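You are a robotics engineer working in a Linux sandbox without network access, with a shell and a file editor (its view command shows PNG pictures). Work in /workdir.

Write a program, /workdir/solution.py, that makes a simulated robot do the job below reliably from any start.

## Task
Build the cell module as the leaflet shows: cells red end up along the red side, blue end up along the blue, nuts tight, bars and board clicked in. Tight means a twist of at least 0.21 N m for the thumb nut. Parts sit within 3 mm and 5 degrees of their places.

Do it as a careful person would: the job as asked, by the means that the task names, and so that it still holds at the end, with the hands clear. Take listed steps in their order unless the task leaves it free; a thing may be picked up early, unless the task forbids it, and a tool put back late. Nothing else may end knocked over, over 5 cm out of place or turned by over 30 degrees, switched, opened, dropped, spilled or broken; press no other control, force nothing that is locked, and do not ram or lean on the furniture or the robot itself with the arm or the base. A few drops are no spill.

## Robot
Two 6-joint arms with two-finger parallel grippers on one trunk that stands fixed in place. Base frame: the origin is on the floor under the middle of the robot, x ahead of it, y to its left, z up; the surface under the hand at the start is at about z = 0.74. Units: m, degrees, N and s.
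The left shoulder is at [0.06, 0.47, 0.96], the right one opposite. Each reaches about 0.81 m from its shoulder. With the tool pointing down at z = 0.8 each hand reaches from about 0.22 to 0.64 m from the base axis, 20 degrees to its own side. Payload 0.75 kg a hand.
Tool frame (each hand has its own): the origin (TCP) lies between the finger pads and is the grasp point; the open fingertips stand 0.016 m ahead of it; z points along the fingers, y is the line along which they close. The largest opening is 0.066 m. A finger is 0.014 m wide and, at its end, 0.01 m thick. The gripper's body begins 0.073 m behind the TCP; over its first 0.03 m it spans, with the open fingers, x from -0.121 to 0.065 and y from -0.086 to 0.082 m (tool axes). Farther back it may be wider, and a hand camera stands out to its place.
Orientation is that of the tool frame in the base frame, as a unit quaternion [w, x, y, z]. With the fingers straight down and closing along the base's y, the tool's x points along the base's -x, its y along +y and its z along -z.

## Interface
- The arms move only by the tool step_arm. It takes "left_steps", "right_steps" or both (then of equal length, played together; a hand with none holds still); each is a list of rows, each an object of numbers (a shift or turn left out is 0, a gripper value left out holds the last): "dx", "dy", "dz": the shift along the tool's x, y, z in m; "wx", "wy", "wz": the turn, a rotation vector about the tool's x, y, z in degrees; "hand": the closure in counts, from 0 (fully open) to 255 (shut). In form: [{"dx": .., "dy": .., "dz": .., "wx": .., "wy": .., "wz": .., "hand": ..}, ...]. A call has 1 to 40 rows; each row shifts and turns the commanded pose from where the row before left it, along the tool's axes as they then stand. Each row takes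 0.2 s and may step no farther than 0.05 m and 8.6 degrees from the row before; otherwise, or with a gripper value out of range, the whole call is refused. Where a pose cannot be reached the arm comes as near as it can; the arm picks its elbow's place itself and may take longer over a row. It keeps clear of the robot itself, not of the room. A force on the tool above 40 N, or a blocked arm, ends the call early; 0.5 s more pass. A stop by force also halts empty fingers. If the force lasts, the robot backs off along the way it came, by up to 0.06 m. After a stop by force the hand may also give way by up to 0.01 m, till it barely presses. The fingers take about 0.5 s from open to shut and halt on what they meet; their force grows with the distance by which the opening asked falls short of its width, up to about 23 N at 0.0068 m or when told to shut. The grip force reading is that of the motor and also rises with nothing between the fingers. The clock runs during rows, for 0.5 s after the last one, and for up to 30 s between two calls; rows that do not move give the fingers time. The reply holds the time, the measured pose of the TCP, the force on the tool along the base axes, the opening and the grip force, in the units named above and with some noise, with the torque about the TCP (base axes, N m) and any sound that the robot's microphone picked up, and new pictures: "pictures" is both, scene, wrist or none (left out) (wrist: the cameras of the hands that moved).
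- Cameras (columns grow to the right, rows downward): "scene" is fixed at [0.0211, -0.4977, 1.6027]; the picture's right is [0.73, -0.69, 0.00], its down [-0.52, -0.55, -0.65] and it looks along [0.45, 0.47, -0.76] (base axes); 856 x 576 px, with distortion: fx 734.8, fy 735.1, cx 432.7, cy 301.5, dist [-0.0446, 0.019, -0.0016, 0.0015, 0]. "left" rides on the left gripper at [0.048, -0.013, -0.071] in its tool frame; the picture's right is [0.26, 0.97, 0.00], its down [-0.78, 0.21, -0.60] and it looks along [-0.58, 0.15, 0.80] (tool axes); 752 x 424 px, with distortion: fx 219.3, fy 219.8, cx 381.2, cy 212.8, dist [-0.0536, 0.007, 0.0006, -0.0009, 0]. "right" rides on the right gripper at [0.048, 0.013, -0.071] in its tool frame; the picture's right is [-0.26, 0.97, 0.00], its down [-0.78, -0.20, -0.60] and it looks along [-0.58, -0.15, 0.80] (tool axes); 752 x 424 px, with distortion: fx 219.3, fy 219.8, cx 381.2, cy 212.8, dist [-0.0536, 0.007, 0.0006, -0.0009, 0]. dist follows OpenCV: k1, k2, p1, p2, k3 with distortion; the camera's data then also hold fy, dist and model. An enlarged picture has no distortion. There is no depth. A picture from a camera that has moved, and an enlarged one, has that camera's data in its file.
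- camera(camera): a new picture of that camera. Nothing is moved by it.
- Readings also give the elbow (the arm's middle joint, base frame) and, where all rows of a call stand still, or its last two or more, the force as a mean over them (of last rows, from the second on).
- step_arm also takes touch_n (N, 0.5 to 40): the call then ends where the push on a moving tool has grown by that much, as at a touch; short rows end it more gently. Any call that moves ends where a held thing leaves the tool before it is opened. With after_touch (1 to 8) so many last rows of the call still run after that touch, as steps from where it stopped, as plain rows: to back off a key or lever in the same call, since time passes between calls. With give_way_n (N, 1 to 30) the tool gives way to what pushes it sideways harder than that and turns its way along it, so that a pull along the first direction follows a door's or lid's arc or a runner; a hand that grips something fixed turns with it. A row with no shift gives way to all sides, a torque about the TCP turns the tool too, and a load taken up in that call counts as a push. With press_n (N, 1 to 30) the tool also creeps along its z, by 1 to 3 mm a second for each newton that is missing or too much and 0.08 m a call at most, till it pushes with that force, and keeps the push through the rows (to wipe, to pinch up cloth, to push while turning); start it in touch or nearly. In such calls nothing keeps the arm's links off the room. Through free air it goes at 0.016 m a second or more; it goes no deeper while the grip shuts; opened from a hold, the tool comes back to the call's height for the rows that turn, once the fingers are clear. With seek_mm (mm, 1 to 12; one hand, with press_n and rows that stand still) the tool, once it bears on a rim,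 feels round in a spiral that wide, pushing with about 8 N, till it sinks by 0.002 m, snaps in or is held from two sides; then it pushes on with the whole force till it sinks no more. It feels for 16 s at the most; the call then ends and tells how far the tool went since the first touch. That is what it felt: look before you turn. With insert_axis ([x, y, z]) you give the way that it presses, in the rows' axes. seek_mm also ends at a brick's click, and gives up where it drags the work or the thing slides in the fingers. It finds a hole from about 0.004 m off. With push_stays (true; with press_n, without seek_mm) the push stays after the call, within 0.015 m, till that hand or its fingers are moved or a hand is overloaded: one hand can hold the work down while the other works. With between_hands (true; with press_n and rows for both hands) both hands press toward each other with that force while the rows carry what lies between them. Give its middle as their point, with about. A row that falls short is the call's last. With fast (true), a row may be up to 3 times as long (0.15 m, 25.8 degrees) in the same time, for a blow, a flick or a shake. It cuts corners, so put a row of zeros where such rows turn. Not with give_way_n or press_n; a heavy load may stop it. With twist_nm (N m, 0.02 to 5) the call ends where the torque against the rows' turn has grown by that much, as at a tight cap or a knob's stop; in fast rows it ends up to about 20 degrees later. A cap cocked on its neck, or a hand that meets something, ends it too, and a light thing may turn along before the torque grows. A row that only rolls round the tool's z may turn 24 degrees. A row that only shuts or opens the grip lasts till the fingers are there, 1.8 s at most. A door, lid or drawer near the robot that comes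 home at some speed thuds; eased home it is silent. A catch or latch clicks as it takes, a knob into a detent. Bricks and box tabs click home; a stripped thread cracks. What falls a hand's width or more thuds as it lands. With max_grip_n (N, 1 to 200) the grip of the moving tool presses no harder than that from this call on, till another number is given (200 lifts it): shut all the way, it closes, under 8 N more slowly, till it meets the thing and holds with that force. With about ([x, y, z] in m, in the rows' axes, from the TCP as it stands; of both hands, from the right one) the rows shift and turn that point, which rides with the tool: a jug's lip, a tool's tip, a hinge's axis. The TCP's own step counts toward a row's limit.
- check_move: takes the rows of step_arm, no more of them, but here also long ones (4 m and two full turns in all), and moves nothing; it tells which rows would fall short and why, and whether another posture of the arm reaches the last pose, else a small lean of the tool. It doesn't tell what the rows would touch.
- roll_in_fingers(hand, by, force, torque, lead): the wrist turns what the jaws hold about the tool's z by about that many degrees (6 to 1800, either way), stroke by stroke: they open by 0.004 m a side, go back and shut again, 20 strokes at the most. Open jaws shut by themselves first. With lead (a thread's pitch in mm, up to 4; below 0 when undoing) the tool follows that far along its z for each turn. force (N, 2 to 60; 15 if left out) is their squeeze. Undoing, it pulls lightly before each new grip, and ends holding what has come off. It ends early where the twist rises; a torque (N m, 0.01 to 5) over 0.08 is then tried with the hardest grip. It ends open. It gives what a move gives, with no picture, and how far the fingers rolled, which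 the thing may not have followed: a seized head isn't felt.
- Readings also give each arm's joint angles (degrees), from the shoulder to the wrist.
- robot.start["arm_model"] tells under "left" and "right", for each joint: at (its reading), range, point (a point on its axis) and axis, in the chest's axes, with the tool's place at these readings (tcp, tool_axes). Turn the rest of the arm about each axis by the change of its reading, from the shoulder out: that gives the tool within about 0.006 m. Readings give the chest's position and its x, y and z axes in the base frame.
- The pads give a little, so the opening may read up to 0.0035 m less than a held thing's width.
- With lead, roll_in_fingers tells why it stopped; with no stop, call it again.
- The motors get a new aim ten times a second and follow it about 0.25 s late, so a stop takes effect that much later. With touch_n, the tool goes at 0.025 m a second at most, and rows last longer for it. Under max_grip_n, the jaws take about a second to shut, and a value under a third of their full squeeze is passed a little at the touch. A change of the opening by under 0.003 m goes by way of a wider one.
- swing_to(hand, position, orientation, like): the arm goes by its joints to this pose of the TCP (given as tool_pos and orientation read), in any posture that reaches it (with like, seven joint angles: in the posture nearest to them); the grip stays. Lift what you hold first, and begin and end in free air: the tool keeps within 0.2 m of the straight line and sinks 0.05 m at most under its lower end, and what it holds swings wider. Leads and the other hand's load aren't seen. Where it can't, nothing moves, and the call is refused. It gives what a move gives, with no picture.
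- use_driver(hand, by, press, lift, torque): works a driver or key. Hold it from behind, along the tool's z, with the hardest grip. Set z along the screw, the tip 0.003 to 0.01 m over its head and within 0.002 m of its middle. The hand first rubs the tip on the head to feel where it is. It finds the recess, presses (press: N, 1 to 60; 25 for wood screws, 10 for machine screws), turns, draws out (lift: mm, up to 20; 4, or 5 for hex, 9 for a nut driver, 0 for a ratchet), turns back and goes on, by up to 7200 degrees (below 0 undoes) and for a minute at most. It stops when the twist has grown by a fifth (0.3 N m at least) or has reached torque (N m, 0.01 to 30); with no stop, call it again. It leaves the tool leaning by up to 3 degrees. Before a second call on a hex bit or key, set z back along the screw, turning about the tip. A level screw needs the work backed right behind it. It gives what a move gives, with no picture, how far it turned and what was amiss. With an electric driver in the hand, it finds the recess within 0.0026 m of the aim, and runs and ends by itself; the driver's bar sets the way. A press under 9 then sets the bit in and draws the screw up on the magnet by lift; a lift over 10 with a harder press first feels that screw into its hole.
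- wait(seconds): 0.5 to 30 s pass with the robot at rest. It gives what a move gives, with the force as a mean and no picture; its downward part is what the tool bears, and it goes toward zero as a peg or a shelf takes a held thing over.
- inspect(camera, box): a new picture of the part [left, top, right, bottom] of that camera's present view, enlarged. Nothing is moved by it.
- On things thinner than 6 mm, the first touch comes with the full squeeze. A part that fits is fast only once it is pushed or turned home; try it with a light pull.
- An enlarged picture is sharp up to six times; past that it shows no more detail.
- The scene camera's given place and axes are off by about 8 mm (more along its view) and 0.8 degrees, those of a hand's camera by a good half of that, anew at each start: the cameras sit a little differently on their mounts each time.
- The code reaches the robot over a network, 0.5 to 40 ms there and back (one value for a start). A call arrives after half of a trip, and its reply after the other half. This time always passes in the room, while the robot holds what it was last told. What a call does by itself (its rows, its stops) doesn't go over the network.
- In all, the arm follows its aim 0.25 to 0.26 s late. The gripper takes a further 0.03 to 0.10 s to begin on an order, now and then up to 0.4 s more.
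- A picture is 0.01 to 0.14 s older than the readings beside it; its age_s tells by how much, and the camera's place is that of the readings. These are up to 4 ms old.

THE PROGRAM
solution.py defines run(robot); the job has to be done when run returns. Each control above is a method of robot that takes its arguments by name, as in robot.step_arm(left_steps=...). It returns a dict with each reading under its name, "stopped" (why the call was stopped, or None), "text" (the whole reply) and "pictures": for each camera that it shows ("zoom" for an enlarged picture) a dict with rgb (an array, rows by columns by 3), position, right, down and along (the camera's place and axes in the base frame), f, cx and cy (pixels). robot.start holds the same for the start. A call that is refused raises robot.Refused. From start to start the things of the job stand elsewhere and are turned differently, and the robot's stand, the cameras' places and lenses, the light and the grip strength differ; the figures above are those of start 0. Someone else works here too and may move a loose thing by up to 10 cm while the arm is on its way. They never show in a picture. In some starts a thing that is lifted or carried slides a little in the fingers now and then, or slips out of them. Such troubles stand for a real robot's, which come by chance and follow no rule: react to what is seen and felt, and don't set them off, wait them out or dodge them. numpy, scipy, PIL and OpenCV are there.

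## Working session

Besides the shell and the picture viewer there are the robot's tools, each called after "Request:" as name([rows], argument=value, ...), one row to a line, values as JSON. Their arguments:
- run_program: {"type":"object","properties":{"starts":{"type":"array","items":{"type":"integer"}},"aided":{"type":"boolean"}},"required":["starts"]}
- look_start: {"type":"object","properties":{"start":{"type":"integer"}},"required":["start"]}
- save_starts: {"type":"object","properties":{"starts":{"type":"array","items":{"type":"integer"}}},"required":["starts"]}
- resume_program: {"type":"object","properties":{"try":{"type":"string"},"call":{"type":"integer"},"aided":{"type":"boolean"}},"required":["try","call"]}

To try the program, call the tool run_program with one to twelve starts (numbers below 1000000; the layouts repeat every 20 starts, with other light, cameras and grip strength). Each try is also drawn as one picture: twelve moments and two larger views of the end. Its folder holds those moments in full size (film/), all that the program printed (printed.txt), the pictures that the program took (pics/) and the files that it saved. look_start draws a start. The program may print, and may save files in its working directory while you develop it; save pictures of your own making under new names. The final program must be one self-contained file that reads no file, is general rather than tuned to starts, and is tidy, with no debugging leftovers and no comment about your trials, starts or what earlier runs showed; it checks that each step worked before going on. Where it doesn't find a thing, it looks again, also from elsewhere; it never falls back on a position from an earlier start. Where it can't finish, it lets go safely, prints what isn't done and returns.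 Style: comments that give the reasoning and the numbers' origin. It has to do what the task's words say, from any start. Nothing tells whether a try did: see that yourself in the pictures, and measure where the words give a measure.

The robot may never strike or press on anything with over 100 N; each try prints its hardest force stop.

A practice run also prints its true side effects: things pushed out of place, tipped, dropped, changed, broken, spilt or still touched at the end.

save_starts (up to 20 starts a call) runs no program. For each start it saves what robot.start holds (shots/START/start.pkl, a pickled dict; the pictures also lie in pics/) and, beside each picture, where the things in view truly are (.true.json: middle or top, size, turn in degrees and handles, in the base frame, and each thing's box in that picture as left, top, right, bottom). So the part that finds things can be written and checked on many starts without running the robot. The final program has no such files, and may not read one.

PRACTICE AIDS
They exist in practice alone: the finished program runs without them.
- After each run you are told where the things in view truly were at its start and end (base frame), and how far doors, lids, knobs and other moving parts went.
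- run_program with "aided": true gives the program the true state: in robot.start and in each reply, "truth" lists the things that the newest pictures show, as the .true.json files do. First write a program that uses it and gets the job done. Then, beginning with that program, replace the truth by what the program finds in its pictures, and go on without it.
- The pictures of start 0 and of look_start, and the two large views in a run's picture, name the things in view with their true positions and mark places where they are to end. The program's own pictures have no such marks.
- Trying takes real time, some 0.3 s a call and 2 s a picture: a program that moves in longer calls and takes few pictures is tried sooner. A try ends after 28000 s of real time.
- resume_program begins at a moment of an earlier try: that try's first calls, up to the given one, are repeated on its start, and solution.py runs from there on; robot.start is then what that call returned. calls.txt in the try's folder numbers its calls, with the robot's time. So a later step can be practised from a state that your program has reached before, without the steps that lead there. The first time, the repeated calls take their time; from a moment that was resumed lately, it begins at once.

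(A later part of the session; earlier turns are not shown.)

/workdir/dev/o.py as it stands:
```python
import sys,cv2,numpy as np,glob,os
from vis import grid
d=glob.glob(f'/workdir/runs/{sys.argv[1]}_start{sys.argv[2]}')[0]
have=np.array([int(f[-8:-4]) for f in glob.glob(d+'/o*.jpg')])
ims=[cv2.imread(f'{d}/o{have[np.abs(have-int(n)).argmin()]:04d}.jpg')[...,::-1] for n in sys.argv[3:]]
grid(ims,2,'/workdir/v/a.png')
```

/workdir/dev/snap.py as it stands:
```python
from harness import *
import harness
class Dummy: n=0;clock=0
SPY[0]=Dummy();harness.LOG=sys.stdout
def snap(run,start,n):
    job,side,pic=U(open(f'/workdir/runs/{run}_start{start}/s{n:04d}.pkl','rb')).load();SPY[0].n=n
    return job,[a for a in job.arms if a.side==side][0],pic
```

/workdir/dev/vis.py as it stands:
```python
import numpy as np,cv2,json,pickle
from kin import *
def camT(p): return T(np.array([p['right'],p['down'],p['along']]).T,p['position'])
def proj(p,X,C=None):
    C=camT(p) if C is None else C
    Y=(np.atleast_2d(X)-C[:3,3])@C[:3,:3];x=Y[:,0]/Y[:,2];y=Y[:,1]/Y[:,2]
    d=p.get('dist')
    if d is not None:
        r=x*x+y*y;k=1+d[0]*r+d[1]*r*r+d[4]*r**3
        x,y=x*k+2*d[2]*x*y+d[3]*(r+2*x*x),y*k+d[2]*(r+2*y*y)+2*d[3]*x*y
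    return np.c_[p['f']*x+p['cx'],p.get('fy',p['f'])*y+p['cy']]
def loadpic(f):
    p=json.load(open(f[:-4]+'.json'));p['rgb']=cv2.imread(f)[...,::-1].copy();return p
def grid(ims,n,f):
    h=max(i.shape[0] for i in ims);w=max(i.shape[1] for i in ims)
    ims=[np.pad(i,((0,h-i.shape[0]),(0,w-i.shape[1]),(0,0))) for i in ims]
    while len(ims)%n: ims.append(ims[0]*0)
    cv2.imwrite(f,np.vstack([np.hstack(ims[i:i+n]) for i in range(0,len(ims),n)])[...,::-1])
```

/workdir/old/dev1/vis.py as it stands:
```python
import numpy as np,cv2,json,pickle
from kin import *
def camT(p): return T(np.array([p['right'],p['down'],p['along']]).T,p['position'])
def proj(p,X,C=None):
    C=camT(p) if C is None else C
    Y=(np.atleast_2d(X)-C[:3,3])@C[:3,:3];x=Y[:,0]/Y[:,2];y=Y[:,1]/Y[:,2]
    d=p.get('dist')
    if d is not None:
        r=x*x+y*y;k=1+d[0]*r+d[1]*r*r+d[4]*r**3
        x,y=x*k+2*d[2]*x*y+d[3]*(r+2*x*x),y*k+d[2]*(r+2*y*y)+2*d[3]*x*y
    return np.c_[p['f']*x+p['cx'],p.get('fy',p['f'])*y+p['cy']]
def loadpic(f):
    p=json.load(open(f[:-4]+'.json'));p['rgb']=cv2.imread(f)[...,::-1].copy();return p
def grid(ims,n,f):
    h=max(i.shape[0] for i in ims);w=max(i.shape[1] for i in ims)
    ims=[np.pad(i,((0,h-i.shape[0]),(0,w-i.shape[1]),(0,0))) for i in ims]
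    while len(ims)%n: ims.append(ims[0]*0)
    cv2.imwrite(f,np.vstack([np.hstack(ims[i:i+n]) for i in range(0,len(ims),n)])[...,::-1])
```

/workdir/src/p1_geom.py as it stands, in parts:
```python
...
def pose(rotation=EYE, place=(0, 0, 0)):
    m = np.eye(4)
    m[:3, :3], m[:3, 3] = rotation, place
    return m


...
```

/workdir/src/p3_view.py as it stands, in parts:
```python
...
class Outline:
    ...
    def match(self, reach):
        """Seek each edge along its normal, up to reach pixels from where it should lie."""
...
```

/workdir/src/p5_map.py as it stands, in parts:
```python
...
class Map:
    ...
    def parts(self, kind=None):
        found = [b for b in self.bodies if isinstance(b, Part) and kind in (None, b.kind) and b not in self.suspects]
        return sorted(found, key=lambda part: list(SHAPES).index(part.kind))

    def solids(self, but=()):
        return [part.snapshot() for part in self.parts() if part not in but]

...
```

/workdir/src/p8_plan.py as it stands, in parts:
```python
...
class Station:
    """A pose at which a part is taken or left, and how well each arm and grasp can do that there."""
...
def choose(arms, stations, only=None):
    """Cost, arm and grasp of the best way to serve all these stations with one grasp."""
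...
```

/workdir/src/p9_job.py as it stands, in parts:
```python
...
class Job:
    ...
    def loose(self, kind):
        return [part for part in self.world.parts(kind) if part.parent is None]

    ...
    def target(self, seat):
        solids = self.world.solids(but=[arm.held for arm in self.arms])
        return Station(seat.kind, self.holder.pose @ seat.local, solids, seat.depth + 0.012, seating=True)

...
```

```bash
cd /workdir; python dev/o.py 024 100 43 66 113 116 118 152
```

```text
(no output)
```

View /workdir/v/a.png

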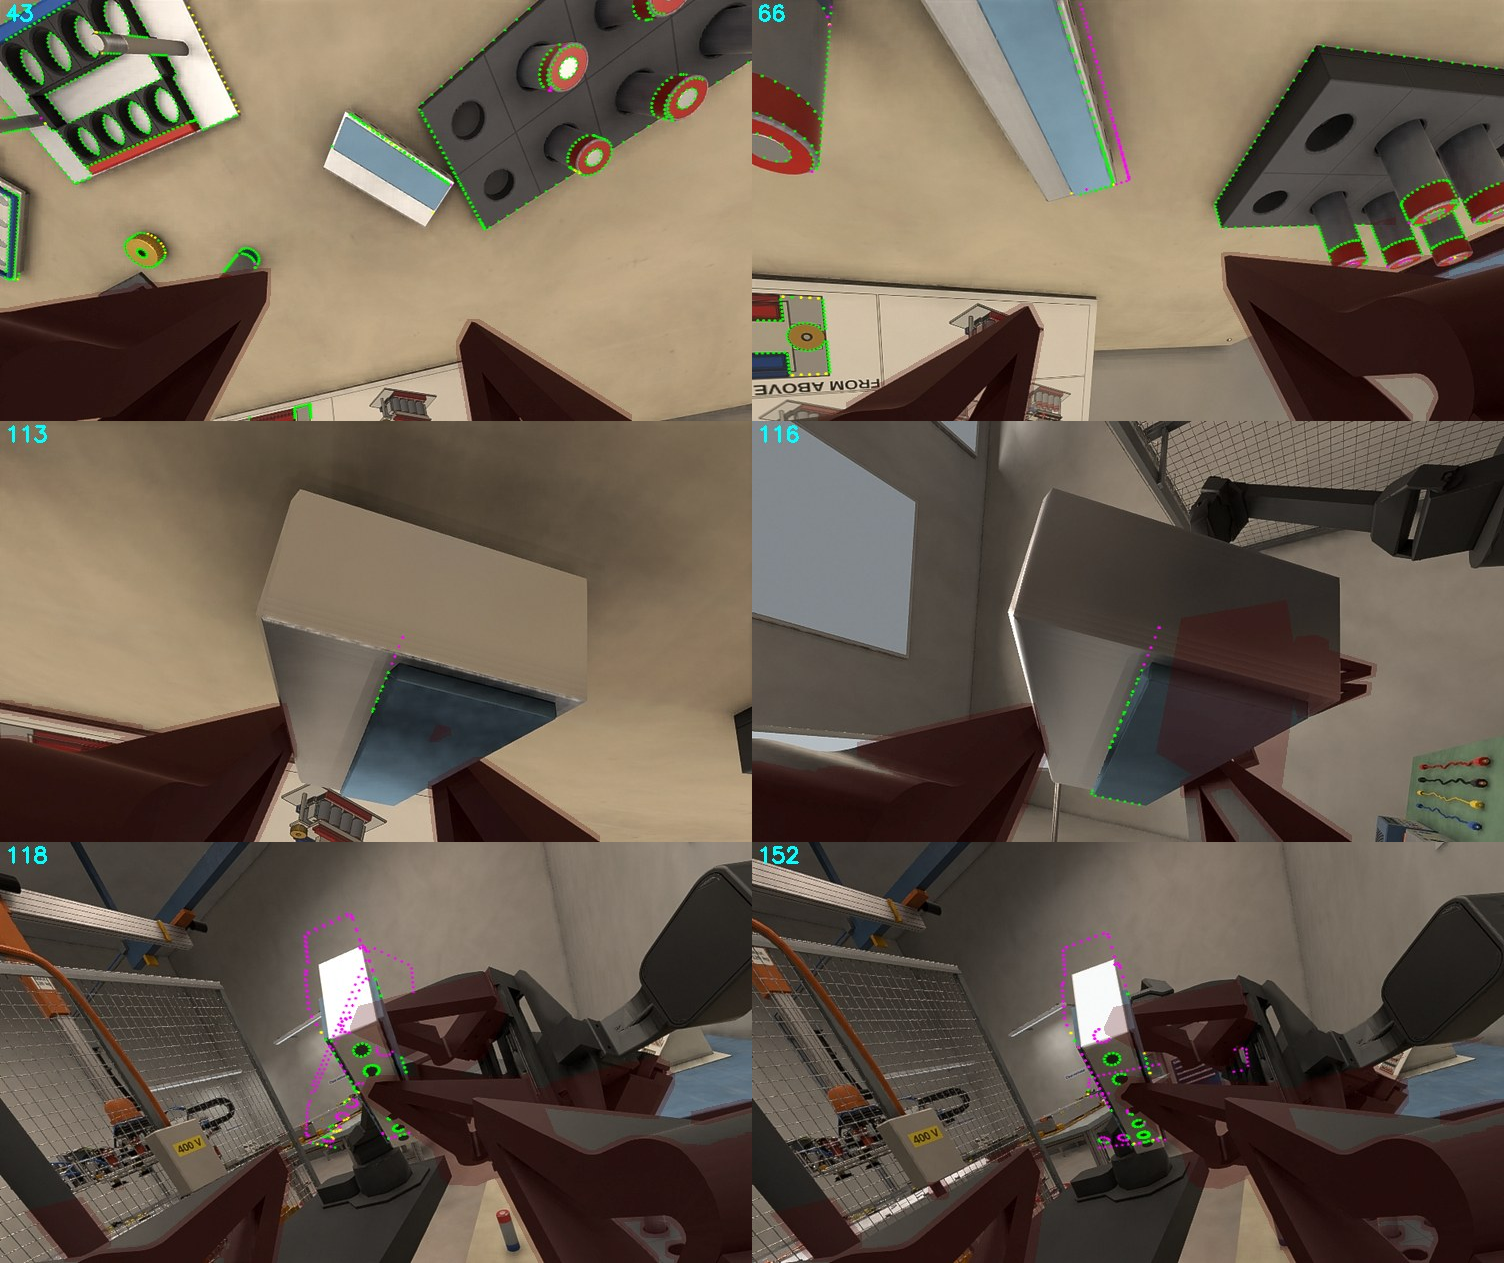

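```bash
cd /workdir; cat > dev/W <<'E'
#!/bin/bash
# W RUN START FROM TO [width]
awk -v a=$3 -v b=$4 '{ if ($2 ~ /^t=/) n=$1; else if (match($1,/#[0-9]+/)) n=substr($1,RSTART+1)+0; if (n>=a && n<=b && $1!="CHECKPOINT") print }' /workdir/runs/$1_start$2/log.txt | cut -c1-${5:-170}
E
chmod +x dev/W; dev/W 024 102 874 919; echo; dev/W 024 110 720 775; echo; dev/W 024 110 650 670
```

```text
874 t=1424 took blue bar [-0.2 -1.0 -0.2|-0.0 -0.2 -0.1] 0.0116
   look#876 1 blue bar=1.00/1.00/0.7 
DROP blue bar 0.15 (552.3 -416.9 784.1)
  !#877 heard: thud
877 t=1430 TROUBLE the blue bar slipped out of the right hand
   TRUTH bar[0.534, -0.402, 0.747] t90 y43.0
   ranked#880 1.77:w41(588.0 -400.6 786.7) 1.68:w31(547.0 -411.1 777.9) 1.59:w33(548.0 -410.0 795.2) 1.58:w34(506.3 -408.1 790.9)
   look#880 3 +blue bar=0.89/0.98/1.0 
880 t=1433 searched []
880 t=1433 fetch blue bar right 52 cost 22.57 (577.3 -387.9 781.5)
888 t=1460 took blue bar [-0.1 -0.2 -0.7|0.0 0.1 -0.1] 0
889 t=1461 TROUBLE the blue bar wasn't between the fingers
890 t=1464 fetch blue bar right 52 cost 26.95 (573.2 -385.4 776.3)
898 t=1473 took blue bar [-0.2 -0.2 -1.1|-0.1 -0.3 -0.0] 0
899 t=1474 TROUBLE the blue bar wasn't between the fingers
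900 t=1477 fetch blue bar right 52 cost 30.54 (572.1 -383.0 770.0)
908 t=1486 took blue bar [-0.9 2.9 -0.4|-0.6 -0.2 -0.0] 0
909 t=1487 TROUBLE the blue bar wasn't between the fingers
910 t=1490 fetch blue bar right 52 cost 34.54 (572.0 -382.9 768.9)
918 t=1499 took blue bar [-0.7 -0.1 0.0|-0.0 -0.2 -0.0] 0
919 t=1500 TROUBLE the blue bar wasn't between the fingers
SKIP blue bar the blue bar wasn't between the fingers

720 t=1230 took blue bar [-0.3 -0.9 0.1|0.1 -0.2 0.3] 0.0117
   look#722 1 blue bar=1.00/0.97/0.7 
DROP blue bar 0.15 (518.9 -140.9 781.5)
  !#723 heard: thud
723 t=1236 TROUBLE the blue bar slipped out of the right hand
   TRUTH bar[0.626, -0.127, 0.747] t90 y105.0
   ranked#726 1.74:w1(616.7 -116.1 747.0) 1.66:w30(615.5 -116.1 748.9) 1.65:w41(639.2 -152.6 786.8) 1.61:w31(607.2 -122.6 764.7)
   look#726 7 +blue bar=1.00/0.74/1.0 
726 t=1238 searched []
726 t=1238 shove blue bar right 16 (631.4 -111.8 747.0) (-20.0 34.6 0.0)
   TRUTH bar[0.622, -0.115, 0.747] t90 y104.0
   ranked#742 1.73:w1(611.9 -104.3 747.0) 1.67:w30(609.9 -104.1 750.8) 1.62:w14(609.7 -107.2 753.0) 1.61:w4(618.0 -102.5 746.3)
   look#742 5 +blue bar=1.00/0.73/1.0 
742 t=1270 searched []
742 t=1270 shove blue bar right 24 (626.7 -100.4 747.0) (-20.0 34.6 0.0)
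   TRUTH bar[0.623, -0.112, 0.747] t90 y104.0
   ranked#758 1.78:w1(613.7 -101.3 747.0) 1.65:w21(614.3 -100.9 746.3) 1.63:w31(607.0 -106.3 760.3) 1.62:w22(609.6 -104.6 755.7)
   look#758 5 +blue bar=1.00/0.77/1.0 
758 t=1298 searched []
758 t=1298 shove blue bar right 24 (628.4 -97.3 747.0) (-30.6 25.7 0.0)
   look#761 4 board=0.56/1.01/0.9 
   TRUTH bar[0.625, -0.102, 0.747] t90 y105.0
   ranked#774 1.66:w13(615.7 -91.4 746.2) 1.65:w41(644.1 -127.2 782.8) 1.64:w30(614.7 -91.7 747.5) 1.64:w31(609.9 -95.7 758.7)
   look#774 5 +blue bar=1.00/0.76/1.0 
774 t=1323 searched []
774 t=1323 shove blue bar right 24 (630.0 -87.5 748.2) (-40.0 0.0 0.0)

   look#652 4 nut=1.00/0.94/0.8 
   look#654 4 nut=0.97/0.94/0.8 
655 t=1142 above [0.6 0.5 13.4|-0.2 -0.1 0.1]
662 t=1147 sunk [0.4 0.2 -1.6|0.0 0.0 0.0] 0
   look#664 2 nut=0.97/0.98/0.8 
664 t=1147 seen [0.2 0.2 -1.1|-0.1 -0.5 -0.1]
668 t=1151 left [-0.1 0.1 -0.3|-0.0 -0.5 0.0] verdict 3 0
SEATED nut
668 t=1151 TROUBLE the nut lies where no hand can touch it
669 t=1154 TROUBLE the nut lies where no hand can touch it
669 t=1154 TROUBLE the nut lies where no hand can touch it
669 t=1154 TROUBLE the nut lies where no hand can touch it
669 t=1154 TROUBLE the nut lies where no hand can touch it
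SKIP nut the nut lies where no hand can touch it
670 t=1161 fetch red bar right 0 cost 0.6242 (462.7 -338.8 755.0)
```

```bash
cd /workdir/dev; cat > /tmp/s5.py <<'E'
from snap import *
from vis import grid
job,arm,pic=snap('024','110',668)
for p in job.world.parts():
    if p.parent is None: print(p.kind,p.middle,p.pose[:3,2])
ims=[]
for st,n in ((102,880),(102,883),(102,885),(102,895),(110,726),(110,729)):
    import glob
    d=f'/workdir/runs/024_start{st}';have=np.array([int(f[-8:-4]) for f in glob.glob(d+'/o*.jpg')])
    ims.append(cv2.imread(f'{d}/o{have[np.abs(have-int(n)).argmin()]:04d}.jpg')[...,::-1])
grid(ims,2,'/workdir/v/a.png')
E
PYTHONPATH=$PYTHONPATH:/workdir/dev python /tmp/s5.py; grep -n "nut" ../runs/024_start110/log.txt | head -30 | cut -c1-220
```

```text
holder [ 0.384  -0.0991  0.7881] [0.0034 0.0004 1.    ]
rack [0.469  0.1716 0.7509] [-0.0004 -0.0009  1.    ]
leaflet [ 0.7946 -0.0891  0.8713] [-0.8575 -0.1236  0.4995]
red bar [ 0.4627 -0.3388  0.755 ] [ 0.0041 -0.0002  1.    ]
blue bar [ 0.5189 -0.1419  0.7551] [0.0027 0.0042 1.    ]
board [ 0.6102 -0.2219  0.7637] [0.0006 0.0004 1.    ]
stand [ 0.6103 -0.222   0.7476] [0.0008 0.0008 1.    ]
nut [ 0.8133 -0.2697  0.7492] [-0.      0.0002  1.    ]
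1:   look#5 13 +holder=1.00/0.97/1.0 +rack=0.99/0.94/1.0 +strip=0.89/0.92/1.0 +blue bar=0.98/0.97/1.0 +board=0.97/0.99/1.0 +nut=0.78/0.96/0.8 +nut=0.96/0.70/0.8 +cell=0.98/0.95/1.0 +cell=0.98/0.94/1.0 +cell=1.00/0.99/1.0
2:   look#7 7 nut=0.06/0.46/1.0 +leaflet=0.76/0.90/1.0 
28:   look#70 1 strip=0.30/0.91/1.0 nut=0.59/0.52/0.8 
32:   look#76 2 strip=0.40/0.87/1.0 nut=0.31/0.20/0.5 strip=0.39/0.86/1.0 ('GONE', ['nut'])
38:   look#86 3 strip=0.33/0.67/0.8 strip=0.95/0.96/0.8 strip=1.00/0.96/0.7 +nut=0.97/0.99/0.8 
268:622 t=1093 fetch nut right 0 cost 0.071 (587.1 -313.3 749.3)
270:631 t=1108 took nut [1.0 0.6 0.1|0.2 0.2 -0.1] 0.0291
271:   look#633 1 nut=1.00/0.98/0.9 
272:DROP nut 0.08 (587.2 -314.0 775.7)
273:634 t=1114 TROUBLE the nut slipped out of the right hand
274:   TRUTH nut[0.645, -0.307, 0.749] t0 y-2.0 nut[0.577, -0.329, 0.749] t0 y139.0
276:   look#638 6 +nut=1.00/1.02/1.0 
278:638 t=1117 fetch nut right 0 cost 0.08326 (585.0 -314.9 749.2)
279:646 t=1128 took nut [-2.1 -0.3 -2.1|-0.0 -0.6 0.1] 0.0291
280:   look#648 2 nut=1.00/0.95/0.8 
283:   look#652 4 nut=1.00/0.94/0.8 
284:   look#654 4 nut=0.97/0.94/0.8 
287:   look#664 2 nut=0.97/0.98/0.8 
290:SEATED nut
292:668 t=1151 TROUBLE the nut lies where no hand can touch it
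293:669 t=1154 TROUBLE the nut lies where no hand can touch it
294:669 t=1154 TROUBLE the nut lies where no hand can touch it
295:669 t=1154 TROUBLE the nut lies where no hand can touch it
296:669 t=1154 TROUBLE the nut lies where no hand can touch it
297:SKIP nut the nut lies where no hand can touch it
319:   look#709 3 red bar=0.31/1.01/0.7 nut=0.58/0.62/0.7 
321:   look#712 7 nut=0.69/0.91/1.0 
```

View /workdir/v/a.png

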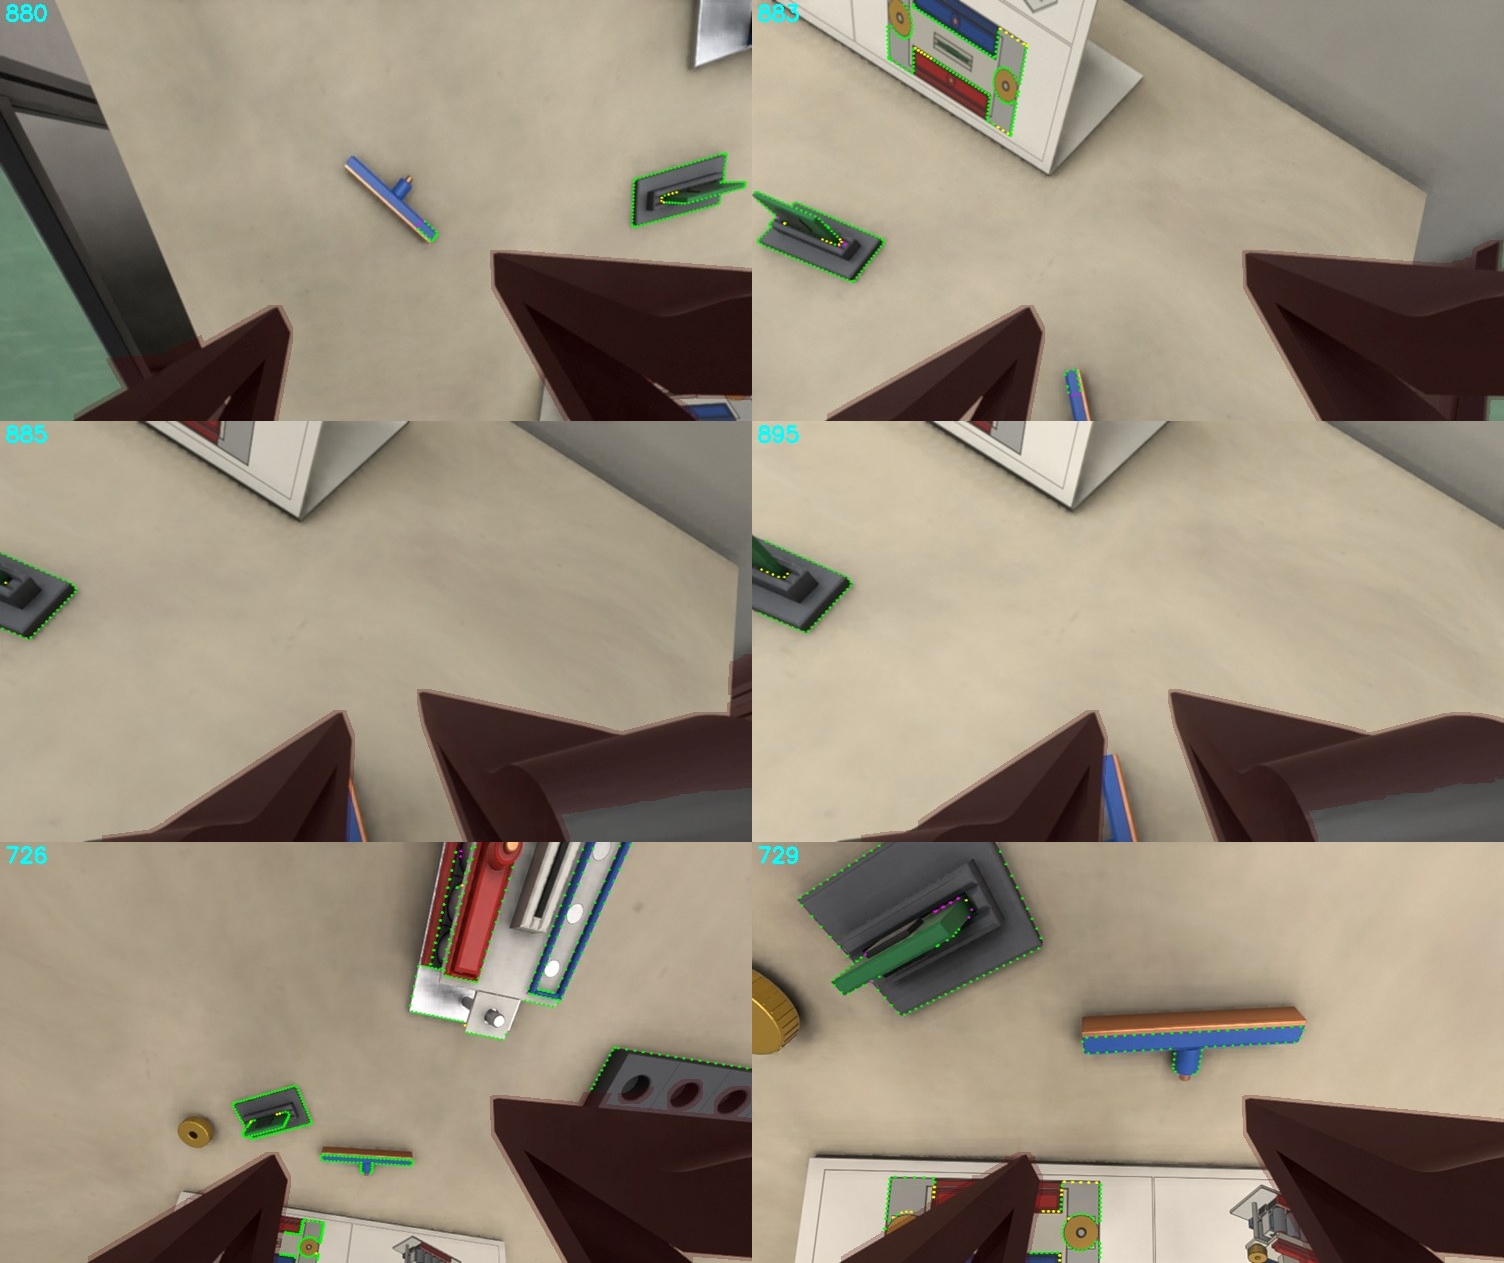

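```bash
cd /workdir; dev/W 024 100 520 640 150 | grep -v "above\|sunk\|seen \["; echo; dev/W 024 107 560 600 190| grep -v "above\|sunk\|seen \["; grep -n "DROP" runs/024_start107/log.txt runs/024_start101/log.txt | cut -c1-90
```

```text
   look#525 4 cell=0.94/0.96/0.6 
   look#529 7 cell=0.17/0.39/0.8 ('GONE', ['cell'])
529 t=1103 left [0.1 0.2 0.5|-0.0 0.3 -0.0] verdict 3 0
SEATED cell
   ranked#540 1.47:w10(389.2 -198.8 815.5) 1.44:w11(420.9 -261.5 805.3) 1.43:w10(421.0 -261.5 804.2) 1.42:w1(420.8 -261.4 810.0)
   ranked#542 1.51:w10(354.8 -175.2 803.0) 1.24:w11(354.0 -174.9 805.2) 1.09:w4(310.3 -211.8 746.4) 1.07:w1(307.5 -72.2 810.0)
542 t=1142 searched []
542 t=1142 fetch cell left 8 cost 1.054 (498.9 360.7 779.6)
551 t=1163 took cell [-0.9 0.7 -0.8|-0.3 -0.1 -0.3] 0.0198
   look#553 3 cell=0.98/0.96/0.7 
553 t=1164 deliver left 8 1.288 inf
   look#557 5 cell=0.97/0.96/0.8 cell=0.10/0.64/0.4 
   look#560 3 cell=0.89/0.90/0.7 
   look#572 3 cell=1.00/0.95/0.6 
   look#576 5 cell=0.25/0.34/0.2 
576 t=1191 left [0.2 0.1 0.4|0.0 -0.1 -0.0] verdict 3 0
SEATED cell
576 t=1191 fetch cell left 0 cost 1.292 (340.9 285.9 775.1)
585 t=1210 took cell [0.3 0.2 -0.4|-0.1 -0.1 -0.0] 0.0201
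   look#587 2 cell=0.92/0.98/0.8 
587 t=1211 deliver left 0 1.472 inf
   look#591 6 cell=0.85/0.41/0.8 cell=0.95/0.49/1.0 cell=0.81/0.96/0.8 
   look#594 6 cell=1.00/0.46/1.0 cell=0.88/0.97/0.7 
   look#606 6 cell=1.00/0.91/0.3 
   look#610 6 cell=1.00/0.49/1.0 
610 t=1239 left [-0.6 -0.1 0.2|0.2 -0.3 0.0] verdict 3 0
SEATED cell
610 t=1239 fetch cell right 0 cost 0.3335 (369.6 -184.5 770.0)
   look#615 8 cell=0.29/0.67/0.5 
   look#617 7 cell=0.09/0.63/0.3 
620 t=1266 took cell [1.6 0.6 0.4|-0.0 0.2 0.2] 0.0001
621 t=1267 TROUBLE the cell wasn't between the fingers
622 t=1270 fetch cell right 0 cost 0.3634 (369.5 -184.5 770.0)
   look#625 8 cell=0.15/0.55/0.6 
   look#627 6 red bar=0.67/0.95/0.8 cell=0.04/0.56/0.5 
630 t=1281 took cell [0.7 0.1 0.6|-0.1 0.1 0.2] 0
631 t=1282 TROUBLE the cell wasn't between the fingers
632 t=1285 fetch cell right 0 cost 0.3633 (369.5 -184.5 770.0)
   look#635 9 cell=0.29/0.68/0.6 
   look#637 7 cell=0.28/0.62/0.4 
640 t=1297 took cell [1.4 1.8 0.4|-0.3 0.3 0.1] 0.0003

   look#560 9 cell=0.74/0.98/0.6 
   look#572 7 cell=0.60/0.60/0.2 cell=0.63/0.97/0.7 
572 t=1010 slid [0.8 0.8 -0.1|1.6 -0.9 0.0]
   look#576 9 cell=0.67/0.88/0.3 
576 t=1014 left [-1.3 0.2 0.2|0.5 1.0 -0.0] verdict 3 0
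SEATED cell
576 t=1014 fetch cell right 0 cost 11.25 (331.1 -426.9 775.2)
   look#580 1 cell=0.11/0.42/0.7 
   look#582 1 cell=0.11/0.46/0.6 
585 t=1031 took cell [0.6 -0.4 -0.7|0.0 0.1 -0.1] 0
586 t=1032 TROUBLE the cell wasn't between the fingers
587 t=1035 fetch cell right 0 cost 11.28 (331.1 -426.9 775.2)
   look#590 1 cell=0.13/0.39/0.7 ('GONE', ['cell'])
590 t=1038 TROUBLE the cell was no longer where it had been seen
   ranked#599 2.01:w0(422.2 -95.3 740.0) 1.04:w2(400.6 -137.0 750.5) 0.79:w1(335.6 -99.1 810.0) 0.76:w1(354.0 -116.2 810.0)
runs/024_start107/log.txt:10:DROP strip 0.11 (552.8 -128.4 785.9)
runs/024_start107/log.txt:33:DROP cell 0.08 (377.8 52.6 805.6)
runs/024_start107/log.txt:116:DROP cell 0.14 (396.1 213.0 808.3)
runs/024_start107/log.txt:284:DROP top 0.11 (336.2 -490.3 787.9)
runs/024_start107/log.txt:308:DROP nut 0.11 (396.0 -356.2 778.9)
runs/024_start107/log.txt:334:DROP nut 0.11 (569.3 -306.5 773.2)
runs/024_start107/log.txt:360:DROP red bar 0.002 (350.5 -246.8 789.0)
runs/024_start107/log.txt:399:DROP blue bar 0.002 (446.5 -296.8 783.8)
runs/024_start107/log.txt:422:DROP board 0.11 (512.8 -284.7 792.2)
runs/024_start101/log.txt:14:DROP strip 0.14 (559.0 -171.6 782.9)
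runs/024_start101/log.txt:137:DROP cell 0.08 (535.9 273.9 798.2)
runs/024_start101/log.txt:214:DROP cell 0.11 (405.4 326.0 809.2)
runs/024_start101/log.txt:473:DROP top 0.14 (337.3 -260.7 787.3)
runs/024_start101/log.txt:503:DROP nut 0.08 (437.4 129.9 774.7)
runs/024_start101/log.txt:530:DROP nut 0.08 (412.0 -36.0 774.6)
runs/024_start101/log.txt:564:DROP red bar 0.15 (444.0 -195.6 783.8)
runs/024_start101/log.txt:591:DROP blue bar 0.14 (531.5 -263.7 783.7)
runs/024_start101/log.txt:651:DROP board 0.15 (496.2 -29.4 792.9)
```

```bash
cd /workdir; grep -n "+cell\|GONE\|TRUTH\|DROP\|searched" runs/024_start100/log.txt | awk -F'[#: ]+' '1' | sed -n '1,200p' | grep -i "cell\|searched" | head -24 | cut -c1-170; echo; dev/W 024 107 68 84 200; echo; dev/W 024 101 440 520 150| grep -v "above\|sunk\|seen \["
```

```text
2:   look#5 9 +holder=0.99/0.99/1.0 +top=0.98/0.99/0.8 +strip=0.91/0.80/0.9 +blue bar=1.00/0.97/0.9 +board=0.93/0.93/1.0 +nut=0.96/1.00/1.0 +nut=0.92/0.94/1.0 +cell=1.00/
6:   look#13 7 +cell=0.96/0.97/0.8 
7:   look#18 10 +rack=0.94/0.98/0.7 +cell=1.00/0.96/1.0 +cell=0.98/0.91/1.0 
8:   look#22 7 cell=0.95/0.50/1.0 +cell=1.00/0.94/1.0 +cell=0.92/0.92/1.0 +cell=0.87/0.97/1.0 
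9:   look#24 6 +cell=0.87/0.98/1.0 
20:43 t=122 searched []
28:51 t=167 searched []
212:DROP cell 0.11 (324.0 84.0 798.1)
215:   TRUTH cell[0.139, 0.169, 0.056] t90 y-17.0
236:   look#462 5 +cell=0.79/0.93/0.8 
237:462 t=1003 searched []
266:   look#529 7 cell=0.17/0.39/0.8 ('GONE', ['cell'])
272:542 t=1142 searched []
319:   look#645 10 cell=0.05/0.37/0.7 ('GONE', ['cell'])
328:   look#662 6 +cell=0.75/0.85/0.9 
329:662 t=1358 searched []
452:   TRUTH cell[0.139, 0.169, 0.056] t90 y-17.0 holder[0.376, -0.247, 0.756] t0 y-63.0
455:   look#841 9 cell=0.15/0.26/1.0 +top=1.00/1.00/1.0 ('GONE', ['cell'])
456:841 t=1769 searched []
462:   TRUTH cell[0.139, 0.169, 0.056] t90 y-17.0
467:   look#855 5 top=0.71/0.78/0.6 cell=0.00/0.17/1.0 ('GONE', ['cell'])
486:893 t=1922 searched []
509:   TRUTH cell[0.139, 0.169, 0.056] t90 y-17.0 nut[0.463, -0.114, 0.749] t0 y174.0 nut[0.536, -0.28, 0.749] t0 y-121.0
512:946 t=2000 searched []

71 t=175 sunk [0.1 -1.2 -0.1|-0.5 0.0 -0.1] 0
   look#73 2 strip=1.00/0.94/0.6 
73 t=176 seen [0.5 -0.0 0.1|-0.4 0.1 -0.4]
77 t=180 left [0.2 -0.2 0.1|0.3 0.4 -0.2] verdict 3 0
SEATED strip
77 t=180 fetch cell right 16 cost 3.054 (378.2 55.1 779.9)

441 t=903 deliver right 16 2.179 inf
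   look#444 8 cell=0.91/0.98/0.8 
   look#447 7 strip=0.40/0.97/0.6 cell=0.98/0.94/0.7 
   look#460 5 cell=0.79/0.26/0.5 
460 t=925 held part not found
   ranked#464 1.63:w46(375.0 50.0 797.6) 1.51:w46(372.1 54.2 816.4) 0.84:w15(381.6 92.9 778.4) 0.80:w42(334.7 132.6 811.9)
   look#464 9 cell=0.80/0.26/0.5 cell=0.16/0.58/0.5 strip=0.20/0.95/0.6 +strip=0.80/0.99/0.8 ('GONE', ['strip'])
464 t=930 left [2.3 -0.2 0.1|0.1 -1.5 0.0] verdict 3 0
SEATED cell
464 t=930 shove cell left 0 (407.1 324.8 780.1) (40.0 0.0 0.0)
   TRUTH cell[0.513, 0.319, 0.751] t90 y26.0 strip[0.318, -0.112, 0.752] t90 y0.0
   ranked#482 1.90:w0(406.7 325.7 745.0) 1.88:w2(529.3 288.8 750.4) 0.84:w0(491.3 330.1 740.0) 0.76:w1(516.8 293.7 810.0)
   look#482 6 +cell=1.00/0.90/1.0 
482 t=972 searched []
482 t=972 shove cell left 0 (406.7 325.7 780.0) (40.0 0.0 0.0)
   ranked#497 1.88:w2(529.4 288.9 750.4) 1.87:w0(406.6 325.8 745.0) 1.87:w2(530.1 289.2 750.4) 0.89:w0(491.4 330.3 740.0)
   look#497 6 +cell=1.00/0.87/1.0 
497 t=996 searched []
497 t=996 shove cell left 0 (406.7 325.8 780.0) (40.0 0.0 0.0)
   ranked#512 1.85:w0(407.0 325.5 745.0) 1.76:w2(528.7 289.0 750.4) 0.87:w0(491.0 330.1 740.0) 0.82:w1(519.7 295.7 810.0)
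   look#512 6 +cell=1.00/0.86/1.0 
512 t=1020 searched []
512 t=1020 shove cell left 0 (407.0 325.5 780.0) (40.0 0.0 0.0)
   TRUTH cell[0.513, 0.319, 0.751] t90 y26.0 cell[0.414, 0.323, 0.781] t12 y-79.0 strip[0.318, -0.112, 0.752] t90 y0.0
```

```bash
cd /workdir/dev; cat > /tmp/s5.py <<'E'
from snap import *
job,arm,pic=snap('024','101',464)
for p in job.world.parts():
    if p.parent is None: print(p.kind,p.middle,p.pose[:3,2])
for p in job.loose('cell'):
    s=Station('cell',p.pose,job.world.solids(but=[p]),picking=True);print(choose(job.arms,[s]))
for seat in job.steps['cells, blue end up']:
    if not seat.part:
        t=job.target(seat);print(seat.local[:3,3],choose(job.arms,[t]))
E
PYTHONPATH=$PYTHONPATH:/workdir/dev python /tmp/s5.py; cd ..; sed -n 33,50p runs/024_start107/log.txt | cut -c1-200;  sed -n 116,130p runs/024_start107/log.txt | cut -c1-200; dev/W 024 107 598 640 | cut -c1-200
```

```text
holder [0.3263 0.051  0.7879] [ 0.0007 -0.0029  1.    ]
top [ 0.3361 -0.2624  0.7559] [0.0006 0.0005 1.    ]
rack [0.3797 0.3003 0.7511] [-0.0001 -0.0013  1.    ]
leaflet [0.7319 0.0304 0.8756] [-0.8661 -0.0632  0.4959]
strip [0.3796 0.0621 0.7457] [-0.1683 -0.1643 -0.972 ]
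red bar [ 0.4433 -0.1971  0.7549] [0.0047 0.0037 1.    ]
blue bar [ 0.5314 -0.2642  0.7547] [0.002  0.0063 1.    ]
board [ 0.4956 -0.0302  0.7634] [-0.0015  0.0012  1.    ]
stand [ 0.4957 -0.03    0.7474] [-0.0013  0.0014  1.    ]
nut [ 0.4135 -0.0346  0.749 ] [0.0003 0.0015 1.    ]
nut [0.4382 0.1293 0.7493] [-0.0008  0.      1.    ]
cell [0.5135 0.3203 0.7502] [-0.4492  0.8934  0.0025]
cell [0.407  0.3249 0.7802] [-0.0006 -0.0011  1.    ]
(np.float64(8.993767495950685), <core.Arm object at 0x7f05270f5010>, <core.Grasp object at 0x7f052701dfd0>)
(np.float64(1.1487130949324266e-07), <core.Arm object at 0x7f05270f5010>, <core.Grasp object at 0x7f05270f5160>)
[0.013 0.024 0.076] (np.float64(0.7207546413689451), <core.Arm object at 0x7f05270f5010>, <core.Grasp object at 0x7f052701dd90>)
[0.039 0.024 0.076] (np.float64(0.44543029320514976), <core.Arm object at 0x7f05270f5010>, <core.Grasp object at 0x7f052701dd90>)
DROP cell 0.08 (377.8 52.6 805.6)
89 t=204 TROUBLE the cell slipped out of the right hand
   TRUTH cell[0.38, 0.073, 0.785] t36 y-63.0
   ranked#94 1.98:w0(420.0 116.0 745.0) 1.75:w0(397.8 213.2 745.0) 1.07:w0(377.8 86.5 745.0) 0.92:w2(381.0 -95.1 750.5)
   ranked#96 1.92:w0(568.5 -2.9 739.9) 1.01:w0(378.3 87.4 745.0) 0.88:w2(380.8 -130.3 750.5) 0.87:w2(699.3 -343.5 750.5)
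   look#96 10 cell=0.83/0.45/1.0 cell=0.64/0.56/1.0 
   ranked#98 1.97:w0(397.5 213.3 745.0) 1.92:w0(408.9 164.5 745.0) 1.78:w0(365.4 106.8 745.0) 1.04:w2(365.1 -79.7 750.5)
   ranked#100 1.92:w0(568.8 -3.3 739.9) 1.44:w2(329.6 -73.5 750.5) 1.06:w2(403.0 -108.0 750.5) 0.98:w2(543.9 7.1 750.5)
   look#100 11 cell=0.55/0.93/0.2 
   ranked#102 1.84:w0(568.7 -3.7 739.9) 1.84:w0(568.7 -3.7 740.0) 0.88:w2(371.3 -124.5 750.5) 0.77:w2(412.5 -139.6 750.5)
   ranked#104 0.50:w10(449.7 526.9 803.7)
   ranked#106 1.65:w0(335.9 240.3 740.0) 1.62:w0(335.9 240.4 740.0) 1.50:w4(338.2 239.7 742.0) 1.48:w0(398.0 213.0 745.0)
   look#106 3 cell=1.00/0.46/1.0 cell=0.64/0.93/1.0 
   ranked#108 1.91:w0(408.9 164.2 745.0) 1.90:w0(420.1 115.5 744.9) 1.84:w0(397.8 212.8 745.0) 1.21:w0(366.5 106.0 745.0)
   ranked#110 1.93:w0(355.6 151.8 745.0) 1.92:w0(397.9 212.9 745.0) 1.89:w0(420.2 115.7 745.1) 1.33:w2(376.0 -107.8 750.5)
   ranked#113 1.98:w0(569.1 -3.0 739.9) 1.94:w0(420.1 115.6 745.0) 1.10:w2(546.6 -11.3 750.5) 0.96:w1(354.1 -115.1 810.0)
   ranked#115 1.84:w4(568.0 -4.3 743.3) 1.73:w4(375.1 52.4 756.3) 1.67:w0(376.0 91.0 745.0) 1.62:w3(377.8 50.2 759.9)
   look#115 8 +cell=0.97/0.91/0.9 
DROP cell 0.14 (396.1 213.0 808.3)
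260 t=552 TROUBLE the cell slipped out of the left hand
   TRUTH cell[0.381, 0.073, 0.785] t36 y-63.0
   ranked#263 1.98:w0(398.3 213.1 745.0) 0.78:w1(357.8 62.9 810.0) 0.49:w0(358.0 96.7 745.0) 0.47:w0(353.3 116.5 745.0)
   look#263 4 +cell=1.00/0.98/1.0 
263 t=554 searched []
263 t=554 fetch cell left 0 cost 6.876 (398.2 213.1 780.1)
271 t=566 took cell [-0.1 0.2 -0.3|0.1 -0.1 -0.2] 0.0197
   look#273 3 cell=1.00/0.99/0.6 
CHECKPOINT 273
273 t=567 deliver left 0 inf inf
   look#276 cell=0.89/0.69/0.8
   look#278 cell=0.75/0.90/0.6
   look#280 cell=0.89/0.86/0.7
283 t=587 took cell [1.0 0.5 0.7|-0.2 0.1 0.0] 0.0199
   ranked#599 2.01:w0(422.2 -95.3 740.0) 1.04:w2(400.6 -137.0 750.5) 0.79:w1(335.6 -99.1 810.0) 0.76:w1(354.0 -116.2 810.0)
   ranked#601 1.31:w8(446.1 -153.8 798.6) 1.29:w0(421.3 -90.8 740.0) 1.21:w0(618.9 -252.1 740.0) 1.20:w9(385.9 24.4 782.1)
   ranked#603 1.14:w5(317.5 -446.7 740.1) 1.02:w2(341.9 -553.0 750.5) 1.02:w7(317.0 -534.0 754.9) 0.96:w2(325.9 -535.8 750.5)
   look#603 7 board=0.50/0.86/1.0 
   ranked#605 1.26:w1(672.1 -315.9 810.0) 1.20:w5(385.1 -508.2 737.3) 1.16:w2(338.9 -554.3 750.5) 1.15:w4(320.5 -415.9 748.7)
   look#605 9 leaflet=0.69/0.89/0.5 
605 t=1080 searched []
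605 t=1080 fetch cell right 0 cost 11.24 (334.6 -409.3 781.2)
613 t=1095 took cell [0.8 0.8 -0.1|0.2 0.1 -0.1] 0
614 t=1096 TROUBLE the cell wasn't between the fingers
615 t=1099 fetch cell right 0 cost 11.29 (334.6 -409.3 781.2)
623 t=1109 took cell [-0.3 0.1 -0.3|0.1 -0.1 -0.3] 0.0003
624 t=1110 TROUBLE the cell wasn't between the fingers
625 t=1113 fetch cell right 0 cost 11.33 (334.6 -409.4 781.2)
633 t=1126 took cell [-0.1 -0.3 -0.3|0.3 -0.0 -0.1] 0.0001
634 t=1127 TROUBLE the cell wasn't between the fingers
SKIP cell the cell wasn't between the fingers
636 t=1133 fetch top right 0 cost 0.4229 (333.5 -490.5 756.1)
```

```bash
cd /workdir; dev/W 024 105 803 870 170; echo; dev/W 024 102 929 1000 170; echo; dev/W 024 109 707 730 170; dev/W 024 109 770 850 170
```

```text
803 t=1376 took board [-2.2 0.3 -2.6|-0.2 -0.5 0.1] 0.039
   look#805 2 board=0.76/0.99/0.5 
DROP board 0.002 (600.6 -219.3 792.7)
806 t=1380 TROUBLE the board slipped out of the right hand
   TRUTH board[0.606, -0.216, 0.764] t0 y-83.0
   ranked#810 1.75:w34(595.5 -240.5 788.5) 1.58:w36(599.9 -205.4 769.9) 1.57:w35(603.6 -201.1 769.3) 1.18:w8(612.2 -234.6 751.6)
   look#810 3 +board=0.86/1.01/1.0 
810 t=1385 searched []
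810 t=1385 fetch board right 58 cost 36.93 (591.8 -223.2 793.2)
   look#815 3 leaflet=0.66/0.79/0.9 board=0.46/0.92/0.9 
818 t=1404 took board [-1.1 1.6 1.1|-17.9 -0.1 -11.1] 0.0032
819 t=1406 TROUBLE the board wasn't between the fingers
820 t=1408 fetch board right 58 cost 42.01 (595.6 -221.6 782.4)
   TRUTH board[0.614, -0.216, 0.764] t0 y-83.0
   look#825 3 leaflet=0.64/0.78/0.9 
828 t=1418 took board [-0.0 0.2 0.2|-19.3 0.6 -12.2] 0.0062
   look#830 3 leaflet=0.60/0.80/1.0 board=0.75/0.92/0.5 
830 t=1420 deliver right 58 17.33 inf
834 t=1430 slid [-14.0 -0.4 18.4|0.3 -22.2 -1.8]
834 t=1430 deliver right 58 16.34 inf
   look#838 6 board=0.92/0.92/0.5 board=0.64/0.89/0.4 
   look#840 7 board=0.75/0.81/0.5 nut=0.53/0.98/0.5 
841 t=1439 above [-0.5 -0.2 15.5|-0.3 0.2 -0.0]
853 t=1451 sunk [-3.3 1.3 -12.4|0.2 0.1 -0.3] 0
   look#855 3 nut=0.54/0.88/1.0 
855 t=1452 held part not found
855 t=1452 seen [-3.5 1.2 -13.4|0.2 -0.0 -0.1]
   look#858 6 board=0.00/0.28/0.5 nut=0.68/0.96/0.5 
858 t=1458 held part not found
859 t=1460 above [0.7 -0.1 15.4|-0.1 0.1 0.0]
867 t=1466 sunk [0.7 -0.2 -8.4|0.1 0.0 0.0] 0
   look#869 3 board=0.00/0.28/0.5 top=0.70/0.78/0.4 
869 t=1466 held part not found
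869 t=1466 seen [0.5 1.3 -9.0|0.3 0.2 0.5]

929 t=1525 took board [0.9 -1.1 1.3|0.4 0.2 0.3] 0.039
   look#931 2 board=0.79/0.96/0.5 
DROP board 0.15 (570.8 -158.4 791.6)
932 t=1531 TROUBLE the board slipped out of the right hand
   TRUTH board[0.565, -0.16, 0.768] t20 y-86.0
   ranked#935 1.77:w43(560.4 -152.8 787.6) 1.76:w16(565.9 -173.0 775.6) 1.73:w36(563.8 -144.1 773.8) 1.55:w0(562.7 -154.0 746.0)
   look#935 8 blue bar=0.21/0.76/1.0 nut=0.67/1.01/0.6 +blue bar=0.98/0.96/0.9 +board=0.80/0.98/1.0 ('GONE', ['blue bar'])
935 t=1534 searched []
935 t=1534 shove board right 0 (566.2 -158.0 773.0) (-40.0 0.0 0.0)
   TRUTH board[0.57, -0.154, 0.764] t15 y-82.0
   ranked#948 1.68:w36(564.9 -134.6 778.9) 1.62:w15(579.5 -162.7 751.1) 1.54:w15(573.8 -162.6 764.5) 1.43:w8(585.4 -161.3 741.6)
   look#948 7 nut=0.57/0.58/1.0 +board=0.92/0.90/1.0 
948 t=1558 searched []
948 t=1558 fetch board right 58 cost 37.41 (569.6 -153.6 773.8)
   look#951 10 red bar=1.00/0.40/0.6 
   look#953 8 strip=0.06/0.05/0.2 cell=0.85/0.41/0.2 cell=0.65/0.68/0.3 
956 t=1578 took board [0.4 -0.6 -0.1|-17.5 -0.2 -10.9] 0.006
   look#958 6 top=0.58/0.26/0.6 strip=0.07/0.07/0.2 board=0.50/0.87/0.5 stand=0.25/0.84/0.3 
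958 t=1580 deliver right 58 17.09 inf
   look#962 5 board=0.71/0.81/0.5 
964 t=1594 held part not found
965 t=1596 above [-0.8 -0.7 14.6|-0.4 0.2 0.2]
979 t=1612 sunk [7.2 0.4 -2.6|3.7 -4.8 3.6] 0
   look#981 4 board=0.61/0.61/0.5 
981 t=1613 held part not found
981 t=1613 seen [6.3 0.5 -1.3|3.4 -4.7 2.7]
   look#985 4 board=0.45/0.74/0.6 
985 t=1617 left [0.0 0.0 0.0|0.0 0.0 0.0] verdict 2 1
   look#988 8 holder=0.69/1.00/0.2 
   look#993 7 board=0.28/0.60/0.6 
999 t=1644 pressed board right 0 0.014 0.0128 1

707 t=1140 held part not found
DROP board 0.08 (565.4 -107.4 791.5)
708 t=1144 TROUBLE the board slipped out of the right hand
   TRUTH board[0.605, -0.036, 0.743] t90 y9.0
   ranked#712 1.89:w1(599.7 -15.5 743.5) 1.24:w1(586.6 -40.0 743.5) 1.11:w1(612.1 -43.3 743.5) 1.00:w0(589.2 -35.1 746.0)
   look#712 4 board=0.60/0.76/0.5 +board=0.98/0.91/1.0 
712 t=1148 searched []
712 t=1148 shove board right 32 (602.8 -32.9 743.5) (-30.6 25.7 0.0)
   look#715 3 leaflet=0.64/0.74/0.7 
   TRUTH board[0.592, -0.026, 0.743] t90 y1.0
   ranked#728 1.83:w1(589.3 -4.9 743.5) 1.04:w0(557.0 -35.7 746.0) 0.79:w0(580.3 -30.3 746.0)
   look#728 4 +board=0.90/0.89/1.0 
728 t=1172 searched []
728 t=1172 shove board right 32 (589.7 -22.5 743.5) (-30.6 25.7 0.0)
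   ranked#780 1.78:w1(576.0 6.5 743.5) 1.70:w15(552.5 -2.6 742.9) 1.68:w13(574.7 7.5 746.1) 1.68:w21(574.7 7.5 746.0)
   look#780 3 +board=0.83/0.95/1.0 
780 t=1290 searched []
780 t=1290 fetch board right -32 cost 39.87 (571.9 -10.6 743.5)
790 t=1321 took board [0.1 -0.1 1.0|11.2 -0.1 -17.3] 0.0394
   look#792 1 board=0.96/0.83/0.8 
792 t=1323 deliver right -32 inf inf
   look#795 board=0.83/0.88/0.5
   look#797 board=0.74/1.00/0.4
799 t=1340 held part not found
   look#799
802 t=1344 took board [1.0 0.9 -1.1|0.1 -0.1 0.4] 0.0393
805 t=1353 deliver left -24 6.07 inf
809 t=1366 held part not found
811 t=1368 held part not found
812 t=1370 above [-0.3 0.7 17.0|0.1 -0.0 -0.3]
820 t=1380 sunk [0.5 1.4 6.4|2.0 2.0 1.3] 0
822 t=1381 held part not found
822 t=1381 seen [0.5 1.4 6.8|2.0 2.1 0.6]
825 t=1385 held part not found
826 t=1388 above [1.0 -0.5 15.9|-0.1 -0.1 -0.1]
834 t=1397 sunk [0.4 1.1 6.4|2.1 1.8 1.2] 0
836 t=1398 held part not found
836 t=1398 seen [0.5 1.7 7.3|2.3 1.8 1.0]
839 t=1402 held part not found
840 t=1405 above [0.8 -0.7 15.1|0.3 -0.4 -0.1]
849 t=1415 sunk [0.4 1.2 6.5|2.4 2.0 1.4] 0
```

```bash
cd /workdir; cat > dev/oo.py <<'E'
"""oo.py run start:n start:n ... -> v/a.png"""
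import sys,cv2,numpy as np,glob
from vis import grid
ims=[]
for a in sys.argv[2:]:
    st,n=a.split(':');d=f'/workdir/runs/{sys.argv[1]}_start{st}';have=np.array([int(f[-8:-4]) for f in glob.glob(d+'/o*.jpg')])
    ims.append(cv2.imread(f'{d}/o{have[np.abs(have-int(n)).argmin()]:04d}.jpg')[...,::-1])
grid(ims,2,'/workdir/v/a.png')
E
python dev/oo.py 024 105:810 102:935 109:707 109:792 109:797 109:811
```

```text
(no output)
```

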